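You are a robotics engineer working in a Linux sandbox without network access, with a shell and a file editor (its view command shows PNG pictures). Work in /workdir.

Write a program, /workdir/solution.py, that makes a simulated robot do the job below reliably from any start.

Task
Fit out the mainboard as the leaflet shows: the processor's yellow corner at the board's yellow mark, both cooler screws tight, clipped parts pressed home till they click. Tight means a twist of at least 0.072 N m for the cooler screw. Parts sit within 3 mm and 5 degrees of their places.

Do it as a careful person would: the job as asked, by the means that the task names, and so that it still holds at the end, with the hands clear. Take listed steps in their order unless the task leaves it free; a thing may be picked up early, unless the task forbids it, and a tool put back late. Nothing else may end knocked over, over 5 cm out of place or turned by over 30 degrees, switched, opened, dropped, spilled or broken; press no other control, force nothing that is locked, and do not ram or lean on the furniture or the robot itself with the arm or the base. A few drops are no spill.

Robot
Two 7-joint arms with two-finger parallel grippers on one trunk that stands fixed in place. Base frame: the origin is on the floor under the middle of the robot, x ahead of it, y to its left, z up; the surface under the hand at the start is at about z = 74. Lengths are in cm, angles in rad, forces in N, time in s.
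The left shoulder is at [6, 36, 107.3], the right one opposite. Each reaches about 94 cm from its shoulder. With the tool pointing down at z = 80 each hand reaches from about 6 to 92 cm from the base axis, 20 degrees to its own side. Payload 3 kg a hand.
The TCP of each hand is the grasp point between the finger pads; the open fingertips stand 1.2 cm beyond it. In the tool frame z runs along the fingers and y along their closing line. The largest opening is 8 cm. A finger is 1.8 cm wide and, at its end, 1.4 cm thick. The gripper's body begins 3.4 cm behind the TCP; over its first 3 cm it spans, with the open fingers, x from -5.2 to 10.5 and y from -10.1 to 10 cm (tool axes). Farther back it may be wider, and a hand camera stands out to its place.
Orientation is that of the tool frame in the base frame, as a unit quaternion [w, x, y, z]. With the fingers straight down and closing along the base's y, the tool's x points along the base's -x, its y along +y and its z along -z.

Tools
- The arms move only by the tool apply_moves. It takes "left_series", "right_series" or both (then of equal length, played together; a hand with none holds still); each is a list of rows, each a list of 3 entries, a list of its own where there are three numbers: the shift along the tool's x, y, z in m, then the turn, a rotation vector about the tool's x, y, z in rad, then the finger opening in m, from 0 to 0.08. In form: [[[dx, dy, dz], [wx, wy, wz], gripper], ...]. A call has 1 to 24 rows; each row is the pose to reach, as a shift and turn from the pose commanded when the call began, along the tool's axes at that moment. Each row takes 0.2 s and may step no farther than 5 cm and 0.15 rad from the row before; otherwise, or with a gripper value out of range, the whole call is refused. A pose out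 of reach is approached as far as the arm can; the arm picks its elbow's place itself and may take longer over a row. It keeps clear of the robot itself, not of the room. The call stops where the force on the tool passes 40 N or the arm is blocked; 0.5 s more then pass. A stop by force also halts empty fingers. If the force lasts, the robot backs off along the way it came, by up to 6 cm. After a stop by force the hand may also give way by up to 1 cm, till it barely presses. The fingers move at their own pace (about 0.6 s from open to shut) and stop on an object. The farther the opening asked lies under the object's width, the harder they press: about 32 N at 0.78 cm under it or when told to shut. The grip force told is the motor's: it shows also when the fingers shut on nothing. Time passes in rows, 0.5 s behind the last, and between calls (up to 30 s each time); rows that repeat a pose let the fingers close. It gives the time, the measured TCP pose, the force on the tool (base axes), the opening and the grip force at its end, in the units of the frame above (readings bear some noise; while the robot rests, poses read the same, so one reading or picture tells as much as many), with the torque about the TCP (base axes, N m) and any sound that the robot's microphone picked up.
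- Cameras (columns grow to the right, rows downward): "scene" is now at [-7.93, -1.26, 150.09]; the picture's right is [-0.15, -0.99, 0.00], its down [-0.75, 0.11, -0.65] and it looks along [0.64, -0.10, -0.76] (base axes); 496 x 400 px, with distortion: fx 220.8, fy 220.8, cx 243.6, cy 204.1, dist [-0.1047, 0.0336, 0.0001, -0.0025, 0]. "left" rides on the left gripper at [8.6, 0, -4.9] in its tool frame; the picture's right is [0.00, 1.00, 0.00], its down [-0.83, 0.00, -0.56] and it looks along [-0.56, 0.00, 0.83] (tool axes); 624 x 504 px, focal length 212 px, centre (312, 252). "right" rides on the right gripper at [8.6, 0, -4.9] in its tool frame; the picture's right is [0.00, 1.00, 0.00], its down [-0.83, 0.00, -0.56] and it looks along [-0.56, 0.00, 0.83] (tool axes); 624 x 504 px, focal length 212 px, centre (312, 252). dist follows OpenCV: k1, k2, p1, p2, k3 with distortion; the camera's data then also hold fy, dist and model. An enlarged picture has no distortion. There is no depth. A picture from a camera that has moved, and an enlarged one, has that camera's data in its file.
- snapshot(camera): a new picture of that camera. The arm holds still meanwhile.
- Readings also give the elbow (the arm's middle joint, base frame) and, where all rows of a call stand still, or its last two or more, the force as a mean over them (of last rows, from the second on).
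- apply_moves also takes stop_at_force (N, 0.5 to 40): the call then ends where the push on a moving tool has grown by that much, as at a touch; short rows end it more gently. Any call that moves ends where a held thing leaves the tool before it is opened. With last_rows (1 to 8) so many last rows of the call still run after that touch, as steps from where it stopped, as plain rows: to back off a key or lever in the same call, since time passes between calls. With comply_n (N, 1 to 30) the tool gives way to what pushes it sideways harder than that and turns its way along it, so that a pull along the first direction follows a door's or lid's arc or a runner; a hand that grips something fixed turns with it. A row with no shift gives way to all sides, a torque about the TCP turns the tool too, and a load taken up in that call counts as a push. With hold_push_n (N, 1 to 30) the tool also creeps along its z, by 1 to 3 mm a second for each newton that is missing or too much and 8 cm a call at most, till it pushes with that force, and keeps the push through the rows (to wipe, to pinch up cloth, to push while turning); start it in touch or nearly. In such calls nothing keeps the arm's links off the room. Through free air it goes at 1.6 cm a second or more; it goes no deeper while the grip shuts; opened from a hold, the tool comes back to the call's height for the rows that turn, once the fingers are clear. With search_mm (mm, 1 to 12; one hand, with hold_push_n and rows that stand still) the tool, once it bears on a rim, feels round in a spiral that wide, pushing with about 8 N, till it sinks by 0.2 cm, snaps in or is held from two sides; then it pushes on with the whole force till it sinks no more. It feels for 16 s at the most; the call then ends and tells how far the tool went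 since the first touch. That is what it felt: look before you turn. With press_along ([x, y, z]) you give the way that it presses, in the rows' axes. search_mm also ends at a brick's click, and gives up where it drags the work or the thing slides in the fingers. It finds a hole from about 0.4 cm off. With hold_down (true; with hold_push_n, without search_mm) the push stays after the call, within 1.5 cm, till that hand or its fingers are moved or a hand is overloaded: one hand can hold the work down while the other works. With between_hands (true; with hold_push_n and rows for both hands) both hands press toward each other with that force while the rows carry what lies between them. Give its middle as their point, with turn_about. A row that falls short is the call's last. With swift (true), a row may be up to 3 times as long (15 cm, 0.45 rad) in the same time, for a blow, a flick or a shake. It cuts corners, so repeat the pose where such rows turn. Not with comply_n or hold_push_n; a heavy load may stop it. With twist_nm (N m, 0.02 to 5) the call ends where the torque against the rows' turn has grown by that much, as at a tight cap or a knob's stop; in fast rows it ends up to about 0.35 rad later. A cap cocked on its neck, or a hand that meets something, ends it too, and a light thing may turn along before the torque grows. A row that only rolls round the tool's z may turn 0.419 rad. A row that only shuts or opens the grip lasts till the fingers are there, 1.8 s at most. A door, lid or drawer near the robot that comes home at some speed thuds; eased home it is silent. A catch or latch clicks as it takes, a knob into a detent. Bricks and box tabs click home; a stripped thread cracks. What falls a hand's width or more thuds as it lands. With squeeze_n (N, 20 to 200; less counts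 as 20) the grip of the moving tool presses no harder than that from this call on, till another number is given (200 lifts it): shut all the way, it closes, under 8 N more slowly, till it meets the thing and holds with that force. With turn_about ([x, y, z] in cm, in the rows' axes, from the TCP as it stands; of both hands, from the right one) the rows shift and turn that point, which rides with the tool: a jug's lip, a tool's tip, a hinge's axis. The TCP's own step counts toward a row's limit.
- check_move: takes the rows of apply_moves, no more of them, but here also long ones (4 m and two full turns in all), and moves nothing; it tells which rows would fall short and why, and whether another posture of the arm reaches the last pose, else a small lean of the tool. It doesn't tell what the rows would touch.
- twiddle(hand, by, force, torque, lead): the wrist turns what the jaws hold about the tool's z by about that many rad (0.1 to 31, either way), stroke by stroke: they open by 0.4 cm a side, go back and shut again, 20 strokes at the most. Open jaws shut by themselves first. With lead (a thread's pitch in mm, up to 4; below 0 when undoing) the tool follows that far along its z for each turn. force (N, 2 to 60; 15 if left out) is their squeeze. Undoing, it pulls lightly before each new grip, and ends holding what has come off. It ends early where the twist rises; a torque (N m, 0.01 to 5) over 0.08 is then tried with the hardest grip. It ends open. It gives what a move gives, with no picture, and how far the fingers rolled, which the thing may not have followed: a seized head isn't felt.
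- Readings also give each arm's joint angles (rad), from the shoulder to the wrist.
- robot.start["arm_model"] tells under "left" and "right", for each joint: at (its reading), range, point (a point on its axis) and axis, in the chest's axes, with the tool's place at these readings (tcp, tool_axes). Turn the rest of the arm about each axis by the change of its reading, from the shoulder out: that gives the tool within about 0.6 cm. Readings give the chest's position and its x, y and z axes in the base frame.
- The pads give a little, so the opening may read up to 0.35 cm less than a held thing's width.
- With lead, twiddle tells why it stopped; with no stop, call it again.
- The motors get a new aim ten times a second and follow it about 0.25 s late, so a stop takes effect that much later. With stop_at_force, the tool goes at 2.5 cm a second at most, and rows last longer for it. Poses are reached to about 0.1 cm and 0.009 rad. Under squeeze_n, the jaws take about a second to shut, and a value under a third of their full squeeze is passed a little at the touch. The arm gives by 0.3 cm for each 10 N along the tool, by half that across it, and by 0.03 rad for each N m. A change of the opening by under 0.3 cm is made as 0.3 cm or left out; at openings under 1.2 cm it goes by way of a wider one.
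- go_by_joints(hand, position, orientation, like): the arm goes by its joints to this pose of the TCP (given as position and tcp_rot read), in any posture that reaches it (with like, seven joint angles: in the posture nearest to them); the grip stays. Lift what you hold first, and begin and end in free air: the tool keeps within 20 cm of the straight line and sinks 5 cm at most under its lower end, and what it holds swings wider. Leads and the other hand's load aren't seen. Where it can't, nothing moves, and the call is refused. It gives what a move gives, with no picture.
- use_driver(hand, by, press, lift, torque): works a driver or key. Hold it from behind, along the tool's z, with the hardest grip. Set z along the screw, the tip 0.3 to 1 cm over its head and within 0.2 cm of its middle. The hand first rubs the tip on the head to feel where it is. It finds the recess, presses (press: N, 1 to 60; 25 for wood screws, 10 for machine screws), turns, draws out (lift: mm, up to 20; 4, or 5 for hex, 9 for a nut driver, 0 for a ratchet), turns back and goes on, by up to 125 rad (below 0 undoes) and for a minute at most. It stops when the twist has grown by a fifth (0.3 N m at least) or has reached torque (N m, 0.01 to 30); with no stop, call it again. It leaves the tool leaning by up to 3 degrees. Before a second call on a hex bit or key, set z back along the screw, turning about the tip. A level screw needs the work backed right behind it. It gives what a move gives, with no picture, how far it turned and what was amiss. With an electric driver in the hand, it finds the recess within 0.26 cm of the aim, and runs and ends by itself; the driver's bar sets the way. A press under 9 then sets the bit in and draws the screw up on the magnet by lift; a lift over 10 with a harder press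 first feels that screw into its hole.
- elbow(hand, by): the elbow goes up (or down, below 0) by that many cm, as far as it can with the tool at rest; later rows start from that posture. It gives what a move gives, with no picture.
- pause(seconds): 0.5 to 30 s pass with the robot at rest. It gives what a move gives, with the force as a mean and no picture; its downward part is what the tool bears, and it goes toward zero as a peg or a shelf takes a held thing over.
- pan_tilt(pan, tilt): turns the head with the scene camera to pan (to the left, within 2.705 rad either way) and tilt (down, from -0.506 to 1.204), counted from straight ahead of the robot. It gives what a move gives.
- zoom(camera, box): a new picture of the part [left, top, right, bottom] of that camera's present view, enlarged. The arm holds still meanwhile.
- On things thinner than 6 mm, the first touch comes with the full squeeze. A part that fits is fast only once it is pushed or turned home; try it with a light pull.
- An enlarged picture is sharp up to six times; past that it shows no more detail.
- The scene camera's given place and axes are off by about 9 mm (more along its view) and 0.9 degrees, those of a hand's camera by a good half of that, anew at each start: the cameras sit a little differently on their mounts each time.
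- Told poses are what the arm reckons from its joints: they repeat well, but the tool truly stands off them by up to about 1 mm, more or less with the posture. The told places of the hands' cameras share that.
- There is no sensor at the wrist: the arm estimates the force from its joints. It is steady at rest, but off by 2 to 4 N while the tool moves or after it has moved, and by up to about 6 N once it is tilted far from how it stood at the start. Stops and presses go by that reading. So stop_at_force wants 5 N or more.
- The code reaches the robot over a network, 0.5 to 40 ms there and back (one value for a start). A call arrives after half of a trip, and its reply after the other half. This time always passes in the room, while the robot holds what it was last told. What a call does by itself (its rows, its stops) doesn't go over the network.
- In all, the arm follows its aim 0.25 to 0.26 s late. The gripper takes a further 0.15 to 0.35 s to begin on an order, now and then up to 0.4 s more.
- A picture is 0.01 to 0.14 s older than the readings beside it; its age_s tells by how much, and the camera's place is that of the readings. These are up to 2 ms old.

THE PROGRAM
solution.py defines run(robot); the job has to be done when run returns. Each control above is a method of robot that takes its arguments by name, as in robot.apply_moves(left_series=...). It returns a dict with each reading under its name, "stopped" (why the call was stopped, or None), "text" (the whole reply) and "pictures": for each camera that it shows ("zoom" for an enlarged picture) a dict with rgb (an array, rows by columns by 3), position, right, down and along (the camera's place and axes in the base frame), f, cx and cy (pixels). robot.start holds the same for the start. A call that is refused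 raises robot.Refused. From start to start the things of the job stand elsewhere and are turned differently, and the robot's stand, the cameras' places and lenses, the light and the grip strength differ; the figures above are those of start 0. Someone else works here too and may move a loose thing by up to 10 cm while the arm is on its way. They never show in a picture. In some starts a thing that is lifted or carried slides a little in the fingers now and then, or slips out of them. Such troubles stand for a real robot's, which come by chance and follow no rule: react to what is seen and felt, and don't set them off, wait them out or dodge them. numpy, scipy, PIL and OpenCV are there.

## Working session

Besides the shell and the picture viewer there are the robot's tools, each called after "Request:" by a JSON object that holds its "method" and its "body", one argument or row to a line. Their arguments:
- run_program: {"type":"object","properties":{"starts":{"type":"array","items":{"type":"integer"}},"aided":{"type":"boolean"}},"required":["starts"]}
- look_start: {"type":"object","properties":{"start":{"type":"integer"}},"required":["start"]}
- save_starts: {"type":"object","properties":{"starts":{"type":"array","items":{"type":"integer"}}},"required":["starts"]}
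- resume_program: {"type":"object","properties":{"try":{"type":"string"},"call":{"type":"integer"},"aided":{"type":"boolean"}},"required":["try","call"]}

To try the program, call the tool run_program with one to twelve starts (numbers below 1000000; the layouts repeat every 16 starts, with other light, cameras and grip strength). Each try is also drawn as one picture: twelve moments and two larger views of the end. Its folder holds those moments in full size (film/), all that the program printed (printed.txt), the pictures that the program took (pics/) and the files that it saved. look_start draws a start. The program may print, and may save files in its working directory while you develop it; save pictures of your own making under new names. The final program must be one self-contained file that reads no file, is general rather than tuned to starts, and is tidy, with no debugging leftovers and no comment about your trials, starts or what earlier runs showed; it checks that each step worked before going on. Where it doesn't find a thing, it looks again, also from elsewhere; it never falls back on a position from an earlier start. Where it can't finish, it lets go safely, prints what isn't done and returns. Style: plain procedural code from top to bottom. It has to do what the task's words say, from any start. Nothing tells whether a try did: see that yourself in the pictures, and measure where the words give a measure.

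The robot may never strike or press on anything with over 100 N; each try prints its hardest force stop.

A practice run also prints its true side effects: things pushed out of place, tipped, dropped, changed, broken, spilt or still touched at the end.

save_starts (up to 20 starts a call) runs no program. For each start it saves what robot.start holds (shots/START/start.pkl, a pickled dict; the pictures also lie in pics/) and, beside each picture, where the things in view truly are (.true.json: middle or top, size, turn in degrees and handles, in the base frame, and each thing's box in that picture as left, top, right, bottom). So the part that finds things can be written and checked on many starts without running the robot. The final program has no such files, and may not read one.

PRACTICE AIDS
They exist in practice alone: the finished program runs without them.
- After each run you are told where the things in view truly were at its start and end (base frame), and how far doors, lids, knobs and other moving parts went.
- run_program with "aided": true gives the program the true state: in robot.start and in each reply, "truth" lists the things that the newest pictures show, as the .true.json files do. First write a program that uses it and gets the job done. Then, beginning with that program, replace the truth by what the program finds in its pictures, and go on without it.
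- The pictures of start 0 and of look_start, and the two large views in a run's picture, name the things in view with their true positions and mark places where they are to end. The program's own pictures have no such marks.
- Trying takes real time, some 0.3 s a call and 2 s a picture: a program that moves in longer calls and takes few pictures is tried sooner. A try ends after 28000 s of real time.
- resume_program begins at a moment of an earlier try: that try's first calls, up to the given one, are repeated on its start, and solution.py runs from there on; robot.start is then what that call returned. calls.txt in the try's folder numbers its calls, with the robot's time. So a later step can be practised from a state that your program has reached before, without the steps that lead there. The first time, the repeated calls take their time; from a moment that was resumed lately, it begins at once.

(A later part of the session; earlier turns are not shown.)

View /workdir/runs/002_start1/pics/000_right.png

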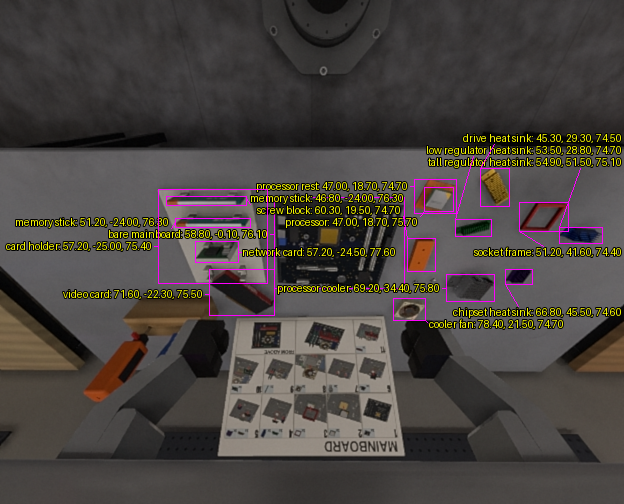

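```bash
cd /workdir; python3 -c "
import json,glob
for s in range(16):
    T={}
    for c in ['scene','left','right']:
        d=json.load(open(f'shots/{s}/pics/000_{c}.true.json'))
        for t in d['things']:
            T[(t['name'],tuple(t['centre']))]=t
    print('---',s)
    for k in sorted(T):
        t=T[k]; print('  %-26s'%t['name'],t['centre'],t['size'],t['yaw'],t['tilt'],t['foot_top_z'],{a:b for a,b in t.items() if a not in ('name','centre','size','yaw','tilt','foot_top_z','box')} or '')
"; python3 -c "
import cv2,scipy,numpy,PIL;print(cv2.__version__,scipy.__version__,numpy.__version__,PIL.__version__)
import pkgutil;print([m.name for m in pkgutil.iter_modules() if 'site-packages' in str(m.module_finder)])"
```

```text
--- 0
  bare mainboard             [58.6, -14.3, 76.1] [25.2, 22.2, 4.2] 173.0 0 [74.0, 78.2] 
  chipset heat sink          [50.0, 34.4, 74.6] [4.4, 3.6, 1.2] -69.0 0 [74.0, 75.2] 
  cooler fan                 [73.0, 31.4, 74.7] [6.0, 6.0, 1.5] 85.0 0 [74.0, 75.5] 
  cooler screw               [48.7, 1.4, 74.4] [0.9, 0.9, 1.4] -116.0 75 [73.7, 75.0] 
  cooler screw               [58.1, 9.4, 74.4] [0.9, 0.9, 1.4] 166.0 75 [73.7, 75.0] 
  drive heat sink            [65.2, 15.9, 74.5] [7.8, 2.2, 1.0] -102.0 0 [74.0, 75.0] 
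  low regulator heat sink    [58.6, 15.9, 74.7] [6.6, 1.6, 1.5] 134.0 0 [74.0, 75.5] 
  memory stick               [48.7, -44.0, 76.3] [0.7, 13.3, 3.5] -171.0 1 [74.6, 78.1] 
  memory stick               [53.1, -43.4, 76.3] [0.7, 13.3, 3.5] -171.0 1 [74.6, 78.1] 
  network card               [59.1, -43.0, 77.6] [7.2, 1.4, 6.0] -81.0 1 [74.6, 80.6] 
  processor                  [49.0, 10.0, 75.7] [3.8, 3.8, 0.5] -98.0 0 [75.5, 75.9] 
  processor cooler           [77.3, 13.7, 75.8] [10.8, 5.8, 3.6] 142.0 0 [74.0, 77.6] 
  processor rest             [49.0, 10.0, 74.7] [5.6, 5.6, 1.5] -98.0 0 [74.0, 75.5] 
  socket frame               [48.8, 25.1, 74.4] [5.8, 5.8, 0.7] 145.0 0 [74.0, 74.7] 
  tall regulator heat sink   [58.9, 24.4, 75.1] [2.2, 6.4, 2.2] 93.0 0 [74.0, 76.2] 
  video card                 [64.0, -52.2, 75.6] [15.2, 2.1, 6.8] -22.0 94 [74.0, 77.2] 
--- 1
  bare mainboard             [58.8, -0.1, 76.1] [25.2, 22.2, 4.2] 86.0 0 [74.0, 78.2] 
  card holder                [57.2, -25.0, 75.4] [17.6, 23.6, 2.8] -90.0 0 [74.0, 76.8] 
  chipset heat sink          [66.8, 45.5, 74.6] [4.4, 3.6, 1.2] -90.0 0 [74.0, 75.2] 
  cooler fan                 [78.4, 21.5, 74.7] [6.0, 6.0, 1.5] -105.0 0 [74.0, 75.5] 
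  drive heat sink            [45.3, 29.3, 74.5] [7.8, 2.2, 1.0] -134.0 0 [74.0, 75.0] 
  low regulator heat sink    [53.5, 28.8, 74.7] [6.6, 1.6, 1.5] -72.0 0 [74.0, 75.5] 
  memory stick               [46.8, -24.0, 76.3] [0.7, 13.3, 3.5] -180.0 1 [74.6, 78.1] 
  memory stick               [51.2, -24.0, 76.3] [0.7, 13.3, 3.5] -180.0 1 [74.6, 78.1] 
  network card               [57.2, -24.5, 77.6] [7.2, 1.4, 6.0] -90.0 1 [74.6, 80.6] 
  processor                  [47.0, 18.7, 75.7] [3.8, 3.8, 0.5] -103.0 0 [75.5, 75.9] 
  processor cooler           [69.2, 34.4, 75.8] [10.8, 5.8, 3.6] -98.0 0 [74.0, 77.6] 
  processor rest             [47.0, 18.7, 74.7] [5.6, 5.6, 1.5] -103.0 0 [74.0, 75.5] 
  screw block                [60.3, 19.5, 74.7] [8.0, 3.6, 1.4] 0.0 0 [74.0, 75.4] 
  socket frame               [51.2, 41.6, 74.4] [5.8, 5.8, 0.7] -92.0 0 [74.0, 74.7] 
  tall regulator heat sink   [54.9, 51.5, 75.1] [2.2, 6.4, 2.2] -6.0 0 [74.0, 76.2] 
  video card                 [71.6, -22.3, 75.5] [15.2, 2.1, 6.8] -142.0 88 [74.0, 77.0] 
--- 2
  bare mainboard             [51.8, -10.0, 76.1] [25.2, 22.2, 4.2] -90.0 0 [74.0, 78.2] 
  chipset heat sink          [70.9, 25.7, 74.6] [4.4, 3.6, 1.2] -65.0 0 [74.0, 75.2] 
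  cooler fan                 [37.1, 23.3, 74.7] [6.0, 6.0, 1.5] 34.0 0 [74.0, 75.5] 
  cooler screw               [38.3, 3.9, 74.4] [0.9, 0.9, 1.4] -114.0 75 [73.7, 75.0] 
  cooler screw               [53.2, 15.2, 74.4] [0.9, 0.9, 1.4] -102.0 75 [73.7, 75.0] 
  cross screwdriver          [68.4, -46.0, 84.1] [3.2, 2.8, 19.0] -52.0 1 [74.6, 93.6] 
  drive heat sink            [46.3, 35.8, 74.5] [7.8, 2.2, 1.0] 36.0 0 [74.0, 75.0] 
  low regulator heat sink    [67.0, 0.2, 74.7] [6.6, 1.6, 1.5] -76.0 0 [74.0, 75.5] 
  memory stick               [36.2, -40.0, 76.3] [0.7, 13.3, 3.5] -164.0 1 [74.6, 78.1] 
  memory stick               [40.4, -38.7, 76.3] [0.7, 13.3, 3.5] -164.0 1 [74.6, 78.1] 
  network card               [46.3, -37.5, 77.6] [7.2, 1.4, 6.0] -73.0 1 [74.6, 80.6] 
  processor                  [38.4, 10.9, 75.7] [3.8, 3.8, 0.5] -90.0 0 [75.5, 75.9] 
  processor cooler           [59.8, 18.2, 75.8] [10.8, 5.8, 3.6] -87.0 0 [74.0, 77.6] 
  socket frame               [35.2, -2.4, 74.4] [5.8, 5.8, 0.7] -53.0 0 [74.0, 74.7] 
  tall regulator heat sink   [46.3, 17.4, 75.1] [2.2, 6.4, 2.2] -160.0 0 [74.0, 76.2] 
  video card                 [62.0, -27.7, 75.4] [15.2, 2.1, 6.8] -14.0 89 [74.0, 76.8] 
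--- 3
  bare mainboard             [51.9, -14.4, 76.1] [25.2, 22.2, 4.2] 1.0 0 [74.0, 78.2] 
  card holder                [52.6, -43.7, 75.4] [17.6, 23.6, 2.8] -76.0 0 [74.0, 76.8] 
  chipset heat sink          [39.9, 21.2, 74.6] [4.4, 3.6, 1.2] 83.0 0 [74.0, 75.2] 
  cooler fan                 [89.4, 14.9, 74.7] [6.0, 6.0, 1.5] -86.0 0 [74.0, 75.5] 
  cooler screw               [44.4, 1.4, 74.4] [0.9, 0.9, 1.4] -96.0 75 [73.7, 75.0] 
  cooler screw               [61.1, 11.5, 74.4] [0.9, 0.9, 1.4] 6.0 75 [73.7, 75.0] 
  drive heat sink            [72.7, -15.4, 74.5] [7.8, 2.2, 1.0] -84.0 0 [74.0, 75.0] 
  low regulator heat sink    [66.7, 22.9, 74.7] [6.6, 1.6, 1.5] -32.0 0 [74.0, 75.5] 
  memory stick               [42.2, -45.3, 76.3] [0.7, 13.3, 3.5] -166.0 1 [74.6, 78.1] 
  memory stick               [46.5, -44.2, 76.3] [0.7, 13.3, 3.5] -166.0 1 [74.6, 78.1] 
  network card               [52.4, -43.2, 77.6] [7.2, 1.4, 6.0] -76.0 1 [74.6, 80.6] 
  processor                  [42.2, 8.2, 75.7] [3.8, 3.8, 0.5] -100.0 0 [75.5, 75.9] 
  processor cooler           [72.5, 8.0, 75.8] [10.8, 5.8, 3.6] -72.0 0 [74.0, 77.6] 
  socket frame               [52.7, 17.6, 74.4] [5.8, 5.8, 0.7] -77.0 0 [74.0, 74.7] 
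  tall regulator heat sink   [47.9, 36.4, 75.1] [2.2, 6.4, 2.2] 63.0 0 [74.0, 76.2] 
  video card                 [66.9, -34.7, 75.4] [15.2, 2.1, 6.8] -37.0 88 [74.0, 76.9] 
--- 4
  bare mainboard             [47.3, -16.4, 76.1] [25.2, 22.2, 4.2] -89.0 0 [74.0, 78.2] 
  card holder                [51.2, -43.9, 75.4] [17.6, 23.6, 2.8] -70.0 0 [74.0, 76.8] 
  chipset heat sink          [53.1, 14.6, 74.6] [4.4, 3.6, 1.2] -95.0 0 [74.0, 75.2] 
  cooler fan                 [76.1, 22.7, 74.7] [6.0, 6.0, 1.5] 14.0 0 [74.0, 75.5] 
  drive heat sink            [53.2, 25.6, 74.5] [7.8, 2.2, 1.0] 32.0 0 [74.0, 75.0] 
  low regulator heat sink    [64.5, -11.7, 74.7] [6.6, 1.6, 1.5] -1.0 0 [74.0, 75.5] 
  memory stick               [41.1, -46.6, 76.3] [0.7, 13.3, 3.5] -160.0 1 [74.6, 78.1] 
  memory stick               [45.2, -45.1, 76.3] [0.7, 13.3, 3.5] -160.0 1 [74.6, 78.1] 
  network card               [51.0, -43.5, 77.6] [7.2, 1.4, 6.0] -70.0 1 [74.6, 80.6] 
  processor                  [44.7, 3.3, 75.7] [3.8, 3.8, 0.5] -87.0 0 [75.5, 75.9] 
  processor cooler           [71.6, 11.5, 75.8] [10.8, 5.8, 3.6] 102.0 0 [74.0, 77.6] 
  processor rest             [44.7, 3.3, 74.7] [5.6, 5.6, 1.5] -87.0 0 [74.0, 75.5] 
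  screw block                [55.3, 4.5, 74.7] [8.0, 3.6, 1.4] 0.0 0 [74.0, 75.4] 
  socket frame               [42.3, 14.6, 74.4] [5.8, 5.8, 0.7] -63.0 0 [74.0, 74.7] 
  tall regulator heat sink   [62.0, 22.9, 75.1] [2.2, 6.4, 2.2] -126.0 0 [74.0, 76.2] 
  video card                 [67.6, -22.4, 75.1] [15.2, 2.1, 6.8] 88.0 90 [74.0, 76.1] 
--- 5
  bare mainboard             [55.7, -10.1, 76.1] [25.2, 22.2, 4.2] 4.0 0 [74.0, 78.2] 
  chipset heat sink          [56.4, 39.6, 74.6] [4.4, 3.6, 1.2] -96.0 0 [74.0, 75.2] 
  cooler fan                 [56.7, 30.2, 74.7] [6.0, 6.0, 1.5] -37.0 0 [74.0, 75.5] 
  cooler screw               [53.9, 6.5, 75.5] [0.9, 0.9, 1.4] -71.0 0 [74.8, 76.2] 
  cooler screw               [56.3, 16.2, 74.4] [0.9, 0.9, 1.4] 82.0 75 [73.7, 75.0] 
  cross screwdriver          [80.4, -42.6, 84.1] [3.2, 2.8, 19.0] -85.0 1 [74.6, 93.6] 
  drive heat sink            [72.6, 33.7, 74.5] [7.8, 2.2, 1.0] 76.0 0 [74.0, 75.0] 
  low regulator heat sink    [76.9, -4.8, 74.7] [6.6, 1.6, 1.5] 18.0 0 [74.0, 75.5] 
  memory stick               [47.8, -34.6, 76.3] [0.7, 13.3, 3.5] 165.0 0 [74.6, 78.1] 
  memory stick               [52.1, -35.7, 76.3] [0.7, 13.3, 3.5] 165.0 0 [74.6, 78.1] 
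  network card               [57.7, -37.7, 77.6] [7.2, 1.4, 6.0] -105.0 1 [74.6, 80.6] 
  processor                  [44.9, 7.0, 75.7] [3.8, 3.8, 0.5] -81.0 0 [75.5, 75.9] 
  processor cooler           [73.7, 11.1, 75.8] [10.8, 5.8, 3.6] -107.0 0 [74.0, 77.6] 
  socket frame               [45.0, 21.2, 74.4] [5.8, 5.8, 0.7] -138.0 0 [74.0, 74.7] 
  tall regulator heat sink   [54.3, 20.3, 75.1] [2.2, 6.4, 2.2] -86.0 0 [74.0, 76.2] 
  video card                 [61.1, -42.9, 77.0] [15.2, 2.1, 6.8] 76.0 53 [74.1, 79.9] 
--- 6
  bare mainboard             [51.4, -10.5, 76.1] [25.2, 22.2, 4.2] -94.0 0 [74.0, 78.2] 
  chipset heat sink          [38.6, 10.5, 74.6] [4.4, 3.6, 1.2] 8.0 0 [74.0, 75.2] 
  cooler fan                 [47.3, 36.2, 74.7] [6.0, 6.0, 1.5] -27.0 0 [74.0, 75.5] 
  cooler screw               [58.1, 15.4, 74.4] [0.9, 0.9, 1.4] -132.0 75 [73.7, 75.0] 
  cooler screw               [65.9, 3.6, 74.4] [0.9, 0.9, 1.4] 71.0 75 [73.7, 75.0] 
  cross screwdriver          [71.6, -42.4, 84.1] [3.2, 2.8, 19.0] -95.0 1 [74.6, 93.6] 
  drive heat sink            [57.0, 26.0, 74.5] [7.8, 2.2, 1.0] 141.0 0 [74.0, 75.0] 
  low regulator heat sink    [46.6, 25.9, 74.7] [6.6, 1.6, 1.5] -44.0 0 [74.0, 75.5] 
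  memory stick               [41.4, -39.5, 76.3] [0.7, 13.3, 3.5] -177.0 1 [74.6, 78.1] 
  memory stick               [45.8, -39.3, 76.3] [0.7, 13.3, 3.5] -177.0 1 [74.6, 78.1] 
  network card               [51.8, -39.5, 77.6] [7.2, 1.4, 6.0] -87.0 1 [74.6, 80.6] 
  processor                  [48.5, 18.3, 75.7] [3.8, 3.8, 0.5] -83.0 0 [75.5, 75.9] 
  processor cooler           [72.0, 20.1, 75.8] [10.8, 5.8, 3.6] -75.0 0 [74.0, 77.6] 
  socket frame               [32.2, 23.2, 74.4] [5.8, 5.8, 0.7] 77.0 0 [74.0, 74.7] 
  tall regulator heat sink   [62.9, 10.1, 75.1] [2.2, 6.4, 2.2] 61.0 0 [74.0, 76.2] 
  video card                 [56.6, -48.5, 75.7] [15.2, 2.1, 6.8] -20.0 96 [74.0, 77.4] 
--- 7
  bare mainboard             [42.1, -12.3, 76.1] [25.2, 22.2, 4.2] 177.0 0 [74.0, 78.2] 
  chipset heat sink          [41.3, 23.4, 74.6] [4.4, 3.6, 1.2] -62.0 0 [74.0, 75.2] 
  cooler fan                 [67.8, 28.1, 74.7] [6.0, 6.0, 1.5] -128.0 0 [74.0, 75.5] 
  cooler screw               [49.6, 13.8, 74.4] [0.9, 0.9, 1.4] -48.0 75 [73.7, 75.0] 
  cooler screw               [57.2, 11.3, 74.4] [0.9, 0.9, 1.4] 92.0 75 [73.7, 75.0] 
  drive heat sink            [61.6, -2.8, 74.5] [7.8, 2.2, 1.0] 133.0 0 [74.0, 75.0] 
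  low regulator heat sink    [66.5, -21.0, 74.7] [6.6, 1.6, 1.5] 59.0 0 [74.0, 75.5] 
  memory stick               [35.0, -43.8, 76.3] [0.7, 13.3, 3.5] -179.0 1 [74.6, 78.1] 
  memory stick               [39.4, -43.8, 76.3] [0.7, 13.3, 3.5] -179.0 1 [74.6, 78.1] 
  network card               [45.4, -44.2, 77.6] [7.2, 1.4, 6.0] -89.0 1 [74.6, 80.6] 
  processor                  [35.8, 4.7, 75.7] [3.8, 3.8, 0.5] -94.0 0 [75.5, 75.9] 
  processor cooler           [70.2, 17.0, 75.8] [10.8, 5.8, 3.6] -8.0 0 [74.0, 77.6] 
  screw block                [50.3, 4.5, 74.7] [8.0, 3.6, 1.4] 0.0 0 [74.0, 75.4] 
  socket frame               [35.7, 13.5, 74.4] [5.8, 5.8, 0.7] -88.0 0 [74.0, 74.7] 
  tall regulator heat sink   [47.7, 31.8, 75.1] [2.2, 6.4, 2.2] -64.0 0 [74.0, 76.2] 
  video card                 [60.7, -34.6, 75.5] [15.2, 2.1, 6.8] 52.0 93 [74.0, 76.9] 
--- 8
  bare mainboard             [65.6, -0.7, 76.1] [25.2, 22.2, 4.2] 0.0 0 [74.0, 78.2] 
  chipset heat sink          [47.6, 38.5, 74.6] [4.4, 3.6, 1.2] -99.0 0 [74.0, 75.2] 
  cooler fan                 [74.0, 35.6, 74.7] [6.0, 6.0, 1.5] 27.0 0 [74.0, 75.5] 
  cooler screw               [50.8, 11.8, 74.4] [0.9, 0.9, 1.4] 71.0 75 [73.7, 75.0] 
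  cross screwdriver          [76.0, -43.3, 84.1] [3.2, 2.8, 19.0] -96.0 1 [74.6, 93.6] 
  drive heat sink            [43.0, 29.9, 74.5] [7.8, 2.2, 1.0] 93.0 0 [74.0, 75.0] 
  low regulator heat sink    [83.5, 25.7, 74.7] [6.6, 1.6, 1.5] 54.0 0 [74.0, 75.5] 
  memory stick               [46.2, -28.7, 76.3] [0.7, 13.3, 3.5] 177.0 1 [74.6, 78.1] 
  memory stick               [50.6, -29.0, 76.3] [0.7, 13.3, 3.5] 177.0 1 [74.6, 78.1] 
  network card               [56.5, -29.9, 77.6] [7.2, 1.4, 6.0] -93.0 1 [74.6, 80.6] 
  processor                  [49.5, 20.0, 75.7] [3.8, 3.8, 0.5] -114.0 0 [75.5, 75.9] 
  processor cooler           [68.8, 21.3, 75.8] [10.8, 5.8, 3.6] -177.0 0 [74.0, 77.6] 
  processor rest             [49.5, 20.0, 74.7] [5.6, 5.6, 1.5] -114.0 0 [74.0, 75.5] 
  socket frame               [62.9, 38.3, 74.4] [5.8, 5.8, 0.7] -15.0 0 [74.0, 74.7] 
  tall regulator heat sink   [55.0, 35.4, 75.1] [2.2, 6.4, 2.2] 25.0 0 [74.0, 76.2] 
  video card                 [72.4, -17.6, 75.4] [15.2, 2.1, 6.8] 150.0 87 [74.0, 76.8] 
--- 9
  bare mainboard             [73.0, -0.8, 76.1] [25.2, 22.2, 4.2] -90.0 0 [74.0, 78.2] 
  card holder                [73.2, -29.4, 75.4] [17.6, 23.6, 2.8] -104.0 0 [74.0, 76.8] 
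  chipset heat sink          [64.9, 42.5, 74.6] [4.4, 3.6, 1.2] 45.0 0 [74.0, 75.2] 
  cooler fan                 [93.0, 36.7, 74.7] [6.0, 6.0, 1.5] -149.0 0 [74.0, 75.5] 
  drive heat sink            [56.6, 8.6, 74.5] [7.8, 2.2, 1.0] 132.0 0 [74.0, 75.0] 
  low regulator heat sink    [78.2, 51.8, 74.7] [6.6, 1.6, 1.5] 176.0 0 [74.0, 75.5] 
  memory stick               [63.3, -25.9, 76.3] [0.7, 13.3, 3.5] 166.0 1 [74.6, 78.1] 
  memory stick               [67.6, -27.0, 76.3] [0.7, 13.3, 3.5] 166.0 1 [74.6, 78.1] 
  network card               [73.2, -29.0, 77.6] [7.2, 1.4, 6.0] -104.0 1 [74.6, 80.6] 
  processor                  [61.5, 27.1, 75.7] [3.8, 3.8, 0.5] -78.0 0 [75.5, 75.9] 
  processor cooler           [81.9, 39.5, 75.8] [10.8, 5.8, 3.6] -87.0 0 [74.0, 77.6] 
  processor rest             [61.5, 27.1, 74.7] [5.6, 5.6, 1.5] -78.0 0 [74.0, 75.5] 
  screw block                [70.3, 19.5, 74.7] [8.0, 3.6, 1.4] 0.0 0 [74.0, 75.4] 
  socket frame               [55.8, -11.0, 74.4] [5.8, 5.8, 0.7] -61.0 0 [74.0, 74.7] 
  tall regulator heat sink   [57.2, 16.8, 75.1] [2.2, 6.4, 2.2] -136.0 0 [74.0, 76.2] 
  video card                 [75.6, -38.8, 75.7] [15.2, 2.1, 6.8] 152.0 90 [74.6, 76.7] 
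--- 10
  bare mainboard             [52.6, -13.8, 76.1] [25.2, 22.2, 4.2] 6.0 0 [74.0, 78.2] 
  chipset heat sink          [69.9, 30.1, 74.6] [4.4, 3.6, 1.2] -73.0 0 [74.0, 75.2] 
  cooler fan                 [53.0, 27.0, 74.7] [6.0, 6.0, 1.5] -135.0 0 [74.0, 75.5] 
  cooler screw               [52.4, 11.2, 74.4] [0.9, 0.9, 1.4] 122.0 75 [73.7, 75.0] 
  cooler screw               [70.4, -0.4, 74.4] [0.9, 0.9, 1.4] 39.0 75 [73.7, 75.0] 
  cross screwdriver          [73.6, -50.0, 84.1] [3.2, 2.8, 19.0] -101.0 1 [74.6, 93.6] 
  drive heat sink            [65.2, 4.6, 74.5] [7.8, 2.2, 1.0] -104.0 0 [74.0, 75.0] 
  low regulator heat sink    [31.4, 5.2, 74.7] [6.6, 1.6, 1.5] 120.0 0 [74.0, 75.5] 
  memory stick               [34.6, -42.4, 76.3] [0.7, 13.3, 3.5] -177.0 1 [74.6, 78.1] 
  memory stick               [39.0, -42.2, 76.3] [0.7, 13.3, 3.5] -177.0 0 [74.6, 78.1] 
  network card               [45.0, -42.2, 77.6] [7.2, 1.4, 6.0] -87.0 1 [74.6, 80.6] 
  processor                  [41.2, 6.2, 75.7] [3.8, 3.8, 0.5] -101.0 0 [75.5, 75.9] 
  processor cooler           [67.3, 18.9, 75.8] [10.8, 5.8, 3.6] 0.0 0 [74.0, 77.6] 
  socket frame               [42.5, 20.2, 74.4] [5.8, 5.8, 0.7] -64.0 0 [74.0, 74.7] 
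  tall regulator heat sink   [56.9, 37.3, 75.1] [2.2, 6.4, 2.2] -135.0 0 [74.0, 76.2] 
  video card                 [50.8, -48.0, 77.4] [15.2, 2.1, 6.8] -179.0 26 [73.9, 80.9] 
--- 11
  bare mainboard             [67.1, -3.1, 76.1] [25.2, 22.2, 4.2] -175.0 0 [74.0, 78.2] 
  chipset heat sink          [55.8, 39.1, 74.6] [4.4, 3.6, 1.2] -66.0 0 [74.0, 75.2] 
  cooler fan                 [83.9, 44.3, 74.7] [6.0, 6.0, 1.5] 100.0 0 [74.0, 75.5] 
  cooler screw               [64.6, 21.4, 74.4] [0.9, 0.9, 1.4] 4.0 75 [73.7, 75.0] 
  drive heat sink            [69.9, 39.9, 74.5] [7.8, 2.2, 1.0] 55.0 0 [74.0, 75.0] 
  low regulator heat sink    [85.7, 35.8, 74.7] [6.6, 1.6, 1.5] 162.0 0 [74.0, 75.5] 
  memory stick               [61.5, -30.6, 76.3] [0.7, 13.3, 3.5] 177.0 1 [74.6, 78.1] 
  memory stick               [65.9, -30.8, 76.3] [0.7, 13.3, 3.5] 177.0 1 [74.6, 78.1] 
  network card               [71.8, -31.7, 77.6] [7.2, 1.4, 6.0] -93.0 1 [74.6, 80.6] 
  processor                  [57.5, 15.6, 75.7] [3.8, 3.8, 0.5] -57.0 0 [75.5, 75.9] 
  processor cooler           [90.8, 27.3, 75.8] [10.8, 5.8, 3.6] -155.0 0 [74.0, 77.6] 
  processor rest             [57.5, 15.6, 74.7] [5.6, 5.6, 1.5] -57.0 0 [74.0, 75.5] 
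  screw block                [70.3, 14.5, 74.7] [8.0, 3.6, 1.4] 0.0 0 [74.0, 75.4] 
  socket frame               [78.8, 27.7, 74.4] [5.8, 5.8, 0.7] -153.0 0 [74.0, 74.7] 
  tall regulator heat sink   [54.3, 25.6, 75.1] [2.2, 6.4, 2.2] 36.0 0 [74.0, 76.2] 
  video card                 [72.4, -18.9, 75.1] [15.2, 2.1, 6.8] 1.0 90 [74.0, 76.1] 
--- 12
  bare mainboard             [60.3, -15.0, 76.1] [25.2, 22.2, 4.2] -94.0 0 [74.0, 78.2] 
  chipset heat sink          [48.1, 37.2, 74.6] [4.4, 3.6, 1.2] -32.0 0 [74.0, 75.2] 
  cooler fan                 [78.4, 32.4, 74.7] [6.0, 6.0, 1.5] 108.0 0 [74.0, 75.5] 
  cooler screw               [48.4, 0.4, 74.4] [0.9, 0.9, 1.4] -54.0 75 [73.7, 75.0] 
  cooler screw               [78.9, -6.9, 74.4] [0.9, 0.9, 1.4] 146.0 75 [73.7, 75.0] 
  drive heat sink            [43.6, -10.6, 74.5] [7.8, 2.2, 1.0] 54.0 0 [74.0, 75.0] 
  low regulator heat sink    [56.9, 30.6, 74.7] [6.6, 1.6, 1.5] -69.0 0 [74.0, 75.5] 
  memory stick               [46.8, -39.0, 76.3] [0.7, 13.3, 3.5] 180.0 0 [74.6, 78.1] 
  memory stick               [51.2, -39.0, 76.3] [0.7, 13.3, 3.5] 180.0 0 [74.6, 78.1] 
  network card               [57.2, -39.5, 77.6] [7.2, 1.4, 6.0] -90.0 1 [74.6, 80.6] 
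  processor                  [48.8, 9.1, 75.7] [3.8, 3.8, 0.5] -61.0 0 [75.5, 75.9] 
  processor cooler           [69.2, 19.2, 75.8] [10.8, 5.8, 3.6] 119.0 0 [74.0, 77.6] 
  screw block                [60.3, 4.5, 74.7] [8.0, 3.6, 1.4] 0.0 0 [74.0, 75.4] 
  socket frame               [50.8, 20.7, 74.4] [5.8, 5.8, 0.7] -131.0 0 [74.0, 74.7] 
  tall regulator heat sink   [84.2, 12.6, 75.1] [2.2, 6.4, 2.2] -67.0 0 [74.0, 76.2] 
  video card                 [71.1, -34.3, 75.5] [15.2, 2.1, 6.8] 72.0 96 [74.0, 77.1] 
--- 13
  bare mainboard             [64.4, -10.0, 76.1] [25.2, 22.2, 4.2] 5.0 0 [74.0, 78.2] 
  chipset heat sink          [52.9, 21.0, 74.6] [4.4, 3.6, 1.2] -47.0 0 [74.0, 75.2] 
  cooler fan                 [54.6, 37.3, 74.7] [6.0, 6.0, 1.5] 28.0 0 [74.0, 75.5] 
  cooler screw               [58.2, 16.1, 74.4] [0.9, 0.9, 1.4] 84.0 75 [73.7, 75.0] 
  cooler screw               [61.5, 17.7, 74.4] [0.9, 0.9, 1.4] 105.0 75 [73.7, 75.0] 
  drive heat sink            [67.0, 18.3, 74.5] [7.8, 2.2, 1.0] -93.0 0 [74.0, 75.0] 
  low regulator heat sink    [78.7, 33.4, 74.7] [6.6, 1.6, 1.5] 159.0 0 [74.0, 75.5] 
  memory stick               [50.1, -35.6, 76.3] [0.7, 13.3, 3.5] -178.0 1 [74.6, 78.1] 
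  memory stick               [54.5, -35.4, 76.3] [0.7, 13.3, 3.5] -178.0 1 [74.6, 78.1] 
  network card               [60.5, -35.7, 77.6] [7.2, 1.4, 6.0] -88.0 1 [74.6, 80.6] 
  processor                  [55.6, 9.1, 75.7] [3.8, 3.8, 0.5] -89.0 0 [75.5, 75.9] 
  processor cooler           [79.5, 15.5, 75.8] [10.8, 5.8, 3.6] 21.0 0 [74.0, 77.6] 
  screw block                [65.3, 9.5, 74.7] [8.0, 3.6, 1.4] 0.0 0 [74.0, 75.4] 
  socket frame               [67.9, 39.5, 74.4] [5.8, 5.8, 0.7] -68.0 0 [74.0, 74.7] 
  tall regulator heat sink   [60.2, 24.2, 75.1] [2.2, 6.4, 2.2] -8.0 0 [74.0, 76.2] 
  video card                 [74.6, -32.3, 75.5] [15.2, 2.1, 6.8] 51.0 93 [74.0, 77.0] 
--- 14
  bare mainboard             [64.3, -2.9, 76.1] [25.2, 22.2, 4.2] -88.0 0 [74.0, 78.2] 
  chipset heat sink          [66.8, 22.8, 74.6] [4.4, 3.6, 1.2] 177.0 0 [74.0, 75.2] 
  cooler fan                 [74.6, 39.1, 74.7] [6.0, 6.0, 1.5] 40.0 0 [74.0, 75.5] 
  cooler screw               [56.6, 21.0, 74.4] [0.9, 0.9, 1.4] -78.0 75 [73.7, 75.0] 
  drive heat sink            [64.5, 41.4, 74.5] [7.8, 2.2, 1.0] 114.0 0 [74.0, 75.0] 
  low regulator heat sink    [84.7, 43.1, 74.7] [6.6, 1.6, 1.5] 9.0 0 [74.0, 75.5] 
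  memory stick               [53.1, -33.2, 76.3] [0.7, 13.3, 3.5] -167.0 1 [74.6, 78.1] 
  memory stick               [57.3, -32.2, 76.3] [0.7, 13.3, 3.5] -167.0 1 [74.6, 78.1] 
  network card               [63.3, -31.4, 77.6] [7.2, 1.4, 6.0] -77.0 1 [74.6, 80.6] 
  processor                  [54.0, 15.0, 75.7] [3.8, 3.8, 0.5] -89.0 0 [75.5, 75.9] 
  processor cooler           [89.9, 25.7, 75.8] [10.8, 5.8, 3.6] 73.0 0 [74.0, 77.6] 
  processor rest             [54.0, 15.0, 74.7] [5.6, 5.6, 1.5] -89.0 0 [74.0, 75.5] 
  screw block                [65.3, 14.5, 74.7] [8.0, 3.6, 1.4] 0.0 0 [74.0, 75.4] 
  socket frame               [48.8, 26.8, 74.4] [5.8, 5.8, 0.7] 57.0 0 [74.0, 74.7] 
  tall regulator heat sink   [49.1, 46.5, 75.1] [2.2, 6.4, 2.2] 150.0 0 [74.0, 76.2] 
  video card                 [70.7, -29.5, 78.0] [15.2, 2.1, 6.8] -77.0 0 [74.6, 81.4] 
--- 15
  bare mainboard             [56.7, -15.0, 76.1] [25.2, 22.2, 4.2] 85.0 0 [74.0, 78.2] 
  card holder                [67.7, -43.6, 75.4] [17.6, 23.6, 2.8] -89.0 0 [74.0, 76.8] 
  chipset heat sink          [69.1, 36.2, 74.6] [4.4, 3.6, 1.2] -23.0 0 [74.0, 75.2] 
  cooler fan                 [77.4, 22.4, 74.7] [6.0, 6.0, 1.5] 174.0 0 [74.0, 75.5] 
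  cooler screw               [70.7, 13.9, 74.4] [0.9, 0.9, 1.4] -138.0 75 [73.7, 75.0] 
  cooler screw               [71.5, -3.0, 74.4] [0.9, 0.9, 1.4] 176.0 75 [73.7, 75.0] 
  drive heat sink            [60.6, 12.9, 74.5] [7.8, 2.2, 1.0] 68.0 0 [74.0, 75.0] 
  low regulator heat sink    [54.0, 19.5, 74.7] [6.6, 1.6, 1.5] -112.0 0 [74.0, 75.5] 
  memory stick               [57.2, -42.8, 76.3] [0.7, 13.3, 3.5] -179.0 1 [74.6, 78.1] 
  memory stick               [61.6, -42.7, 76.3] [0.7, 13.3, 3.5] -179.0 1 [74.6, 78.1] 
  network card               [67.6, -43.1, 77.6] [7.2, 1.4, 6.0] -89.0 1 [74.6, 80.6] 
  processor                  [54.2, 3.8, 75.7] [3.8, 3.8, 0.5] -90.0 0 [75.5, 75.9] 
  processor cooler           [78.8, 5.3, 75.8] [10.8, 5.8, 3.6] 65.0 0 [74.0, 77.6] 
  socket frame               [86.3, 20.8, 74.4] [5.8, 5.8, 0.7] -78.0 0 [74.0, 74.7] 
  tall regulator heat sink   [59.6, 29.3, 75.1] [2.2, 6.4, 2.2] -49.0 0 [74.0, 76.2] 
  video card                 [78.8, -19.9, 75.1] [15.2, 2.1, 6.8] 109.0 90 [74.0, 76.1] 
4.12.0 1.16.1 2.3.5 12.3.0
['OpenGL', 'PIL', 'absl', 'etils', 'fsspec', 'glfw', 'importlib_resources', 'mujoco', 'numpy', 'scipy', 'typing_extensions', 'zipp']
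```

```bash
cd /workdir; python3 -c "
from PIL import Image
for c in ['scene','left','right']:
  ims=[Image.open(f'shots/{s}/pics/000_{c}.png') for s in range(16)]
  w,h=ims[0].size
  for k in range(4):
    M=Image.new('RGB',(2*w,2*h))
    for i in range(4): M.paste(ims[4*k+i],((i%2)*w,(i//2)*h))
    M.save(f'/tmp/m_{c}{k}.png')
"
cat > solution.py <<'E'
import numpy as np
def run(robot):
    print(robot.start.keys())
    r=robot.zoom(camera="scene",box=[190,100,290,180])
    print(r["text"])
    print({k:v for k,v in r["pictures"]["zoom"].items() if k!="rgb"}, r["pictures"]["zoom"]["rgb"].shape)
    r=robot.zoom(camera="right",box=[200,280,480,490])
    print(r["text"])
    print({k:v for k,v in r["pictures"]["zoom"].items() if k!="rgb"}, r["pictures"]["zoom"]["rgb"].shape)
    r=robot.zoom(camera="right",box=[280,95,490,285])
    r=robot.zoom(camera="right",box=[70,110,280,290])
    r=robot.zoom(camera="left",box=[220,115,460,320])
    r=robot.zoom(camera="scene",box=[280,100,380,220])
    print([a for a in dir(robot) if not a.startswith('_')])
E
```

```text
(no output)
```

Request:
{"method": "run_program", "body": {
  "starts": [0],
  "aided": true
}}

```text
start 0: the program ran to its end; ended at 0 s after 6 calls; force stops 0; side effects: none; picture: runs/003_start0/film.png
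truly, at the start (base frame, cm): bare mainboard middle [58.6, -14.3, 76.1], turned 173.0 degrees; processor middle [49.0, 10.0, 75.7], turned -98.0 degrees; socket frame middle [48.8, 25.1, 74.4], turned 145.0 degrees; processor cooler middle [77.3, 13.7, 75.8], turned 142.0 degrees; tall regulator heat sink middle [58.9, 24.4, 75.1], turned 93.0 degrees; low regulator heat sink middle [58.6, 15.9, 74.7], turned 134.0 degrees; chipset heat sink middle [50.0, 34.4, 74.6], turned -69.0 degrees; drive heat sink middle [65.2, 15.9, 74.5], turned -102.0 degrees; cooler screw middle [58.1, 9.4, 74.4], turned 166.0 degrees; cooler screw middle [48.7, 1.4, 74.4], turned -116.0 degrees; cooler fan middle [73.0, 31.4, 74.7], turned 85.0 degrees; memory stick middle [48.7, -44.0, 76.3], turned -171.0 degrees; memory stick middle [53.1, -43.4, 76.3], turned -171.0 degrees; video card middle [64.0, -52.2, 75.6], turned -22.0 degrees; network card middle [59.1, -43.0, 77.6], turned -81.0 degrees; processor rest middle [49.0, 10.0, 74.7], turned -98.0 degrees
truly, at the end (base frame, cm): bare mainboard middle [58.6, -14.3, 76.1], turned 173.0 degrees; processor middle [49.0, 10.0, 75.7], turned -98.0 degrees; socket frame middle [48.8, 25.1, 74.4], turned 145.0 degrees; processor cooler middle [77.3, 13.7, 75.8], turned 142.0 degrees; tall regulator heat sink middle [58.9, 24.4, 75.1], turned 93.0 degrees; low regulator heat sink middle [58.6, 15.9, 74.7], turned 134.0 degrees; chipset heat sink middle [50.0, 34.4, 74.6], turned -69.0 degrees; drive heat sink middle [65.2, 15.9, 74.5], turned -102.0 degrees; cooler screw middle [58.1, 9.4, 74.4], turned 166.0 degrees; cooler screw middle [48.7, 1.4, 74.4], turned -116.0 degrees; cooler fan middle [73.0, 31.4, 74.7], turned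 85.0 degrees; memory stick middle [48.7, -44.0, 76.3], turned -171.0 degrees; memory stick middle [53.1, -43.4, 76.3], turned -171.0 degrees; video card middle [64.0, -52.2, 75.6], turned -22.0 degrees; network card middle [59.1, -43.0, 77.6], turned -81.0 degrees; processor rest middle [49.0, 10.0, 74.7], turned -98.0 degrees
dict_keys(['stopped', 'text', 'time_s', 'left_position', 'left_tcp_rot', 'left_force', 'left_wrist_torque', 'left_grip_width', 'left_gripper_force', 'left_joint angles', 'left_elbow', 'right_position', 'right_tcp_rot', 'right_force', 'right_wrist_torque', 'right_grip_width', 'right_gripper_force', 'right_joint angles', 'right_elbow', 'chest position', 'chest axes', 'head pan, tilt', 'truth', 'pictures', 'arm_model'])
4.75 times; it has an f, cx and cy of its own
{'position': array([ -7.93,  -1.26, 150.09]), 'right': array([-0.1472, -0.9891,  0.    ]), 'down': array([-0.7539,  0.1122, -0.6473]), 'along': array([ 0.6403, -0.0953, -0.7622]), 'f': 1049.1, 'cx': 264.4, 'cy': 508.6, 'age_s': 0.034} (394, 496, 3)
2.23 times; it has an f, cx and cy of its own
{'position': array([ 44.55, -23.41, 108.48]), 'right': array([-1.1e-03,  1.0e+00, -1.0e-04]), 'down': array([0.8263, 0.001 , 0.5633]), 'along': array([ 5.633e-01,  6.000e-04, -8.263e-01]), 'f': 472.9, 'cx': 249.6, 'cy': -44.4, 'age_s': 0.033} (504, 624, 3)
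['Refused', 'start']
```

```bash
cd /workdir; ls -R runs/003_start0; cat runs/003_start0/calls.txt
```

```text
runs/003_start0:
calls.txt
film
film.png
pics
printed.txt
solution.py

runs/003_start0/film:
00_0s.png
01_0s.png
02_0s.png
03_0s.png
04_0s.png
05_0s.png
06_0s.png
07_0s.png
08_0s.png
09_0s.png
10_0s.png
11_0s.png

runs/003_start0/pics:
000_left.json
000_left.png
000_right.json
000_right.png
000_scene.json
000_scene.png
001_zoom.json
001_zoom.png
002_zoom.json
002_zoom.png
003_zoom.json
003_zoom.png
004_zoom.json
004_zoom.png
005_zoom.json
005_zoom.png
006_zoom.json
006_zoom.png
1 0.0 s zoom
2 0.1 s zoom
3 0.1 s zoom
4 0.1 s zoom
5 0.1 s zoom
6 0.1 s zoom
```

View /workdir/runs/003_start0/film.png

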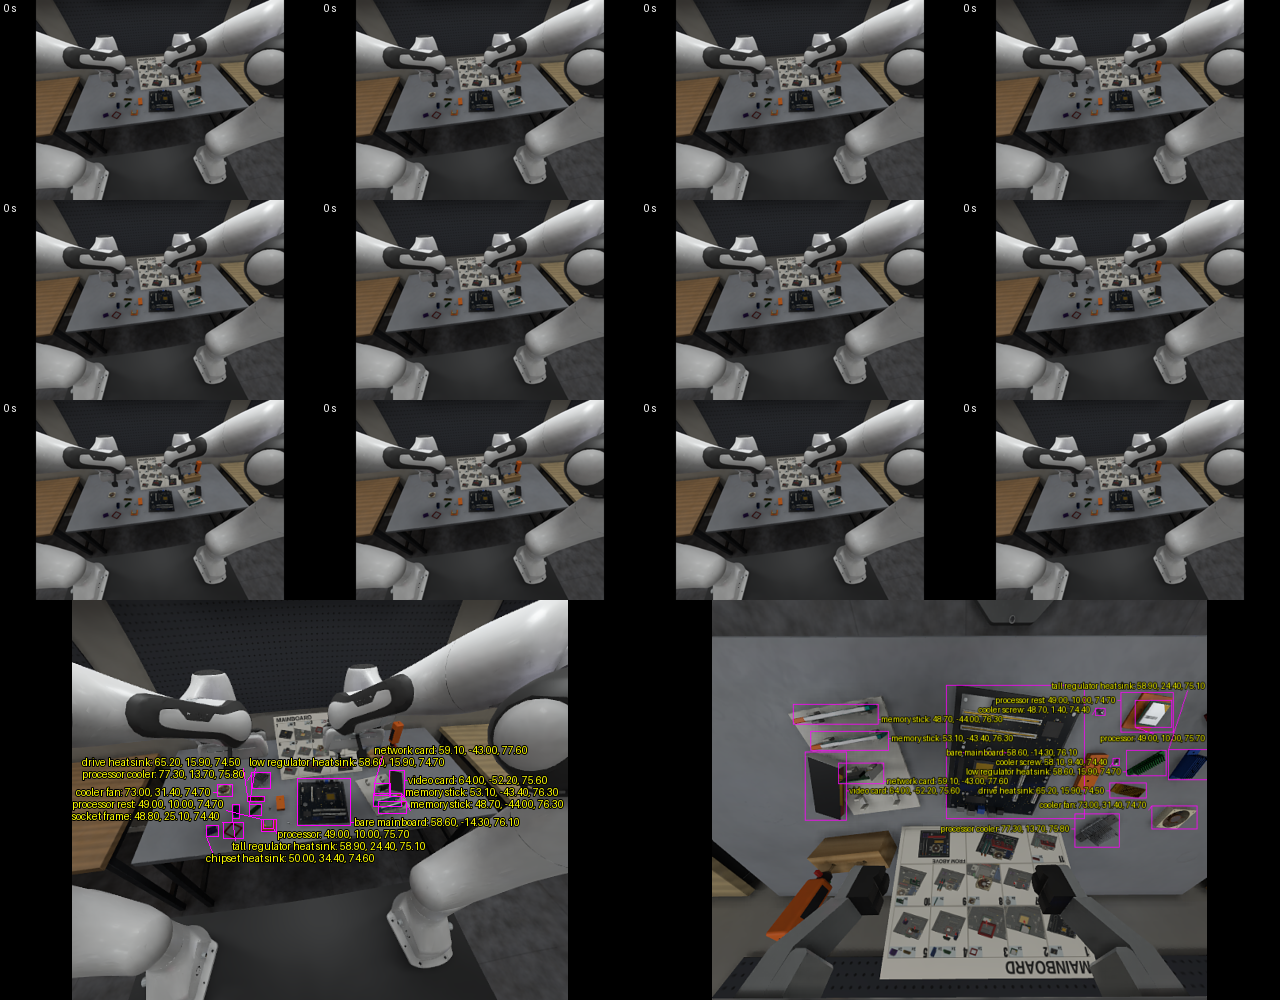

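View /workdir/runs/003_start0/pics/001_zoom.png

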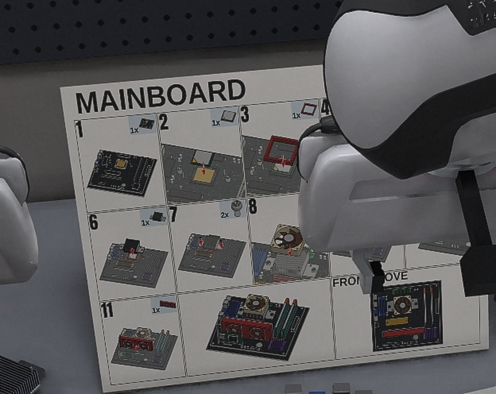

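View /workdir/runs/003_start0/pics/003_zoom.png

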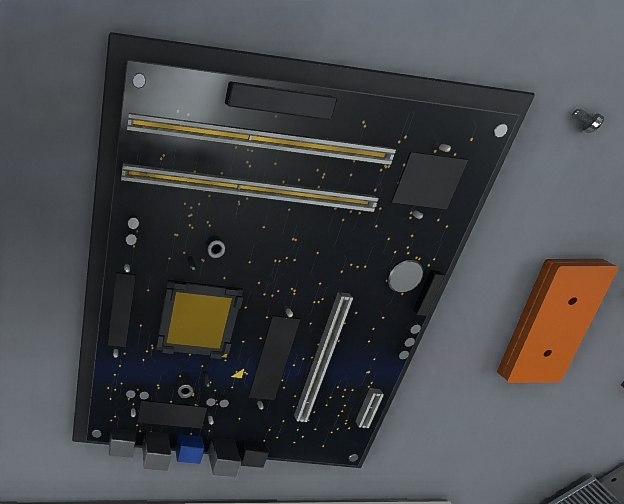

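View /workdir/runs/003_start0/pics/004_zoom.png

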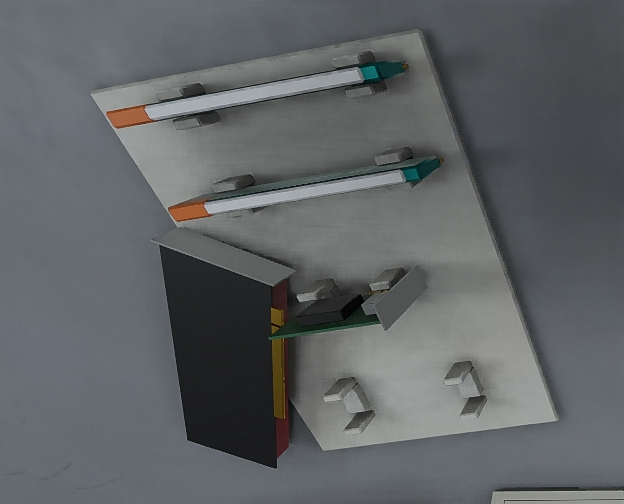

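View /workdir/runs/003_start0/pics/005_zoom.png

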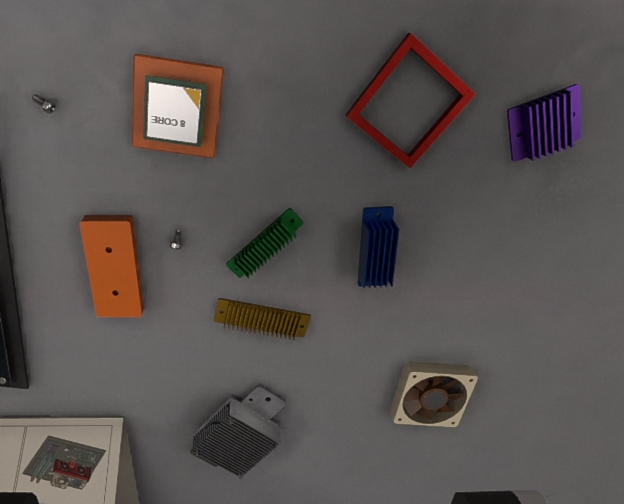

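View /workdir/runs/003_start0/pics/006_zoom.png

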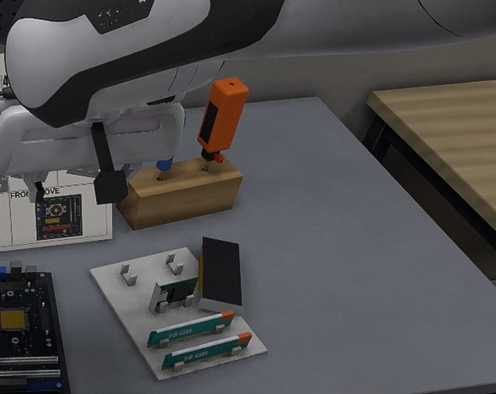

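```bash
mkdir -p /workdir/dev; cd /workdir/dev; cat > lib0.py <<'E'
import numpy as np, cv2, pickle, json
from scipy.spatial.transform import Rotation as Rot
class S: pass
def qR(q): return Rot.from_quat([q[1],q[2],q[3],q[0]]).as_matrix()
def Rq(R):
    q=Rot.from_matrix(R).as_quat(); return [q[3],q[0],q[1],q[2]]
def Rz(a): return Rot.from_euler('z',a,degrees=True).as_matrix()
def Ry(a): return Rot.from_euler('y',a,degrees=True).as_matrix()
def Rx(a): return Rot.from_euler('x',a,degrees=True).as_matrix()
DOWN=np.diag([-1.,1,-1])
def init(robot):
    S.robot=robot; S.r=robot.start; S.cmd={}; S.grip={}
    for h in ('left','right'):
        S.cmd[h]=pose(h); S.grip[h]=S.r[h+'_grip_width']
def pose(h): return np.array(S.r[h+'_position'],float), qR(S.r[h+'_tcp_rot'])
def keep(r):
    if 'left_position' in r: S.r=r
    return r
def rows_to(p0,R0,p,R,g,step=4.0,turn=0.14,nmin=1):
    d=R0.T@(np.asarray(p,float)-p0); w=Rot.from_matrix(R0.T@R).as_rotvec()
    n=max(nmin,int(np.ceil(max(np.linalg.norm(d)/step,np.linalg.norm(w)/turn))))
    return [[list(map(float,d*k/n/100)),list(map(float,w*k/n)),g/100] for k in range(1,n+1)]
def move(h,p=None,R=None,g=None,step=4.0,turn=0.14,nmin=1,**kw):
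    if g is not None: S.grip[h]=g
    p0,R0=S.cmd[h]
    p=p0 if p is None else np.asarray(p,float); R=R0 if R is None else R
    while True:
        p0,R0=S.cmd[h]
        rows=rows_to(p0,R0,p,R,S.grip[h],step,turn,nmin)
        part=rows[:24]
        r=keep(S.robot.apply_moves(**{h+'_series':part},**kw))
        if r['stopped']:
            S.cmd[h]=pose(h); print('STOP',r['stopped']); return r
        S.cmd[h]=(p0+R0@np.array(part[-1][0])*100,R0@Rot.from_rotvec(part[-1][1]).as_matrix())
        if len(rows)<=24: return r
def zoom(c,box): return S.robot.zoom(camera=c,box=[int(b) for b in box])['pictures']['zoom']
def snap(c):
    r=S.robot.snapshot(camera=c); return r['pictures'][c]
E
cat > e1.py <<'E'
def run(robot):
    init(robot)
    move('left',[45,35,105])
    r=move('right',[62,-8,108],Ry(-15)@DOWN)
    print(r['text']); print(r['pictures'].keys())
    snap('right')
    r=move('right',[45,-40,108],DOWN)
    for b in ([195,105,245,145],[230,105,280,145],[200,135,250,175],[240,135,290,175]):
        zoom('scene',b)
    zoom('scene',[195,100,300,185])
E
cat lib0.py e1.py > ../solution.py
```

```text
(no output)
```

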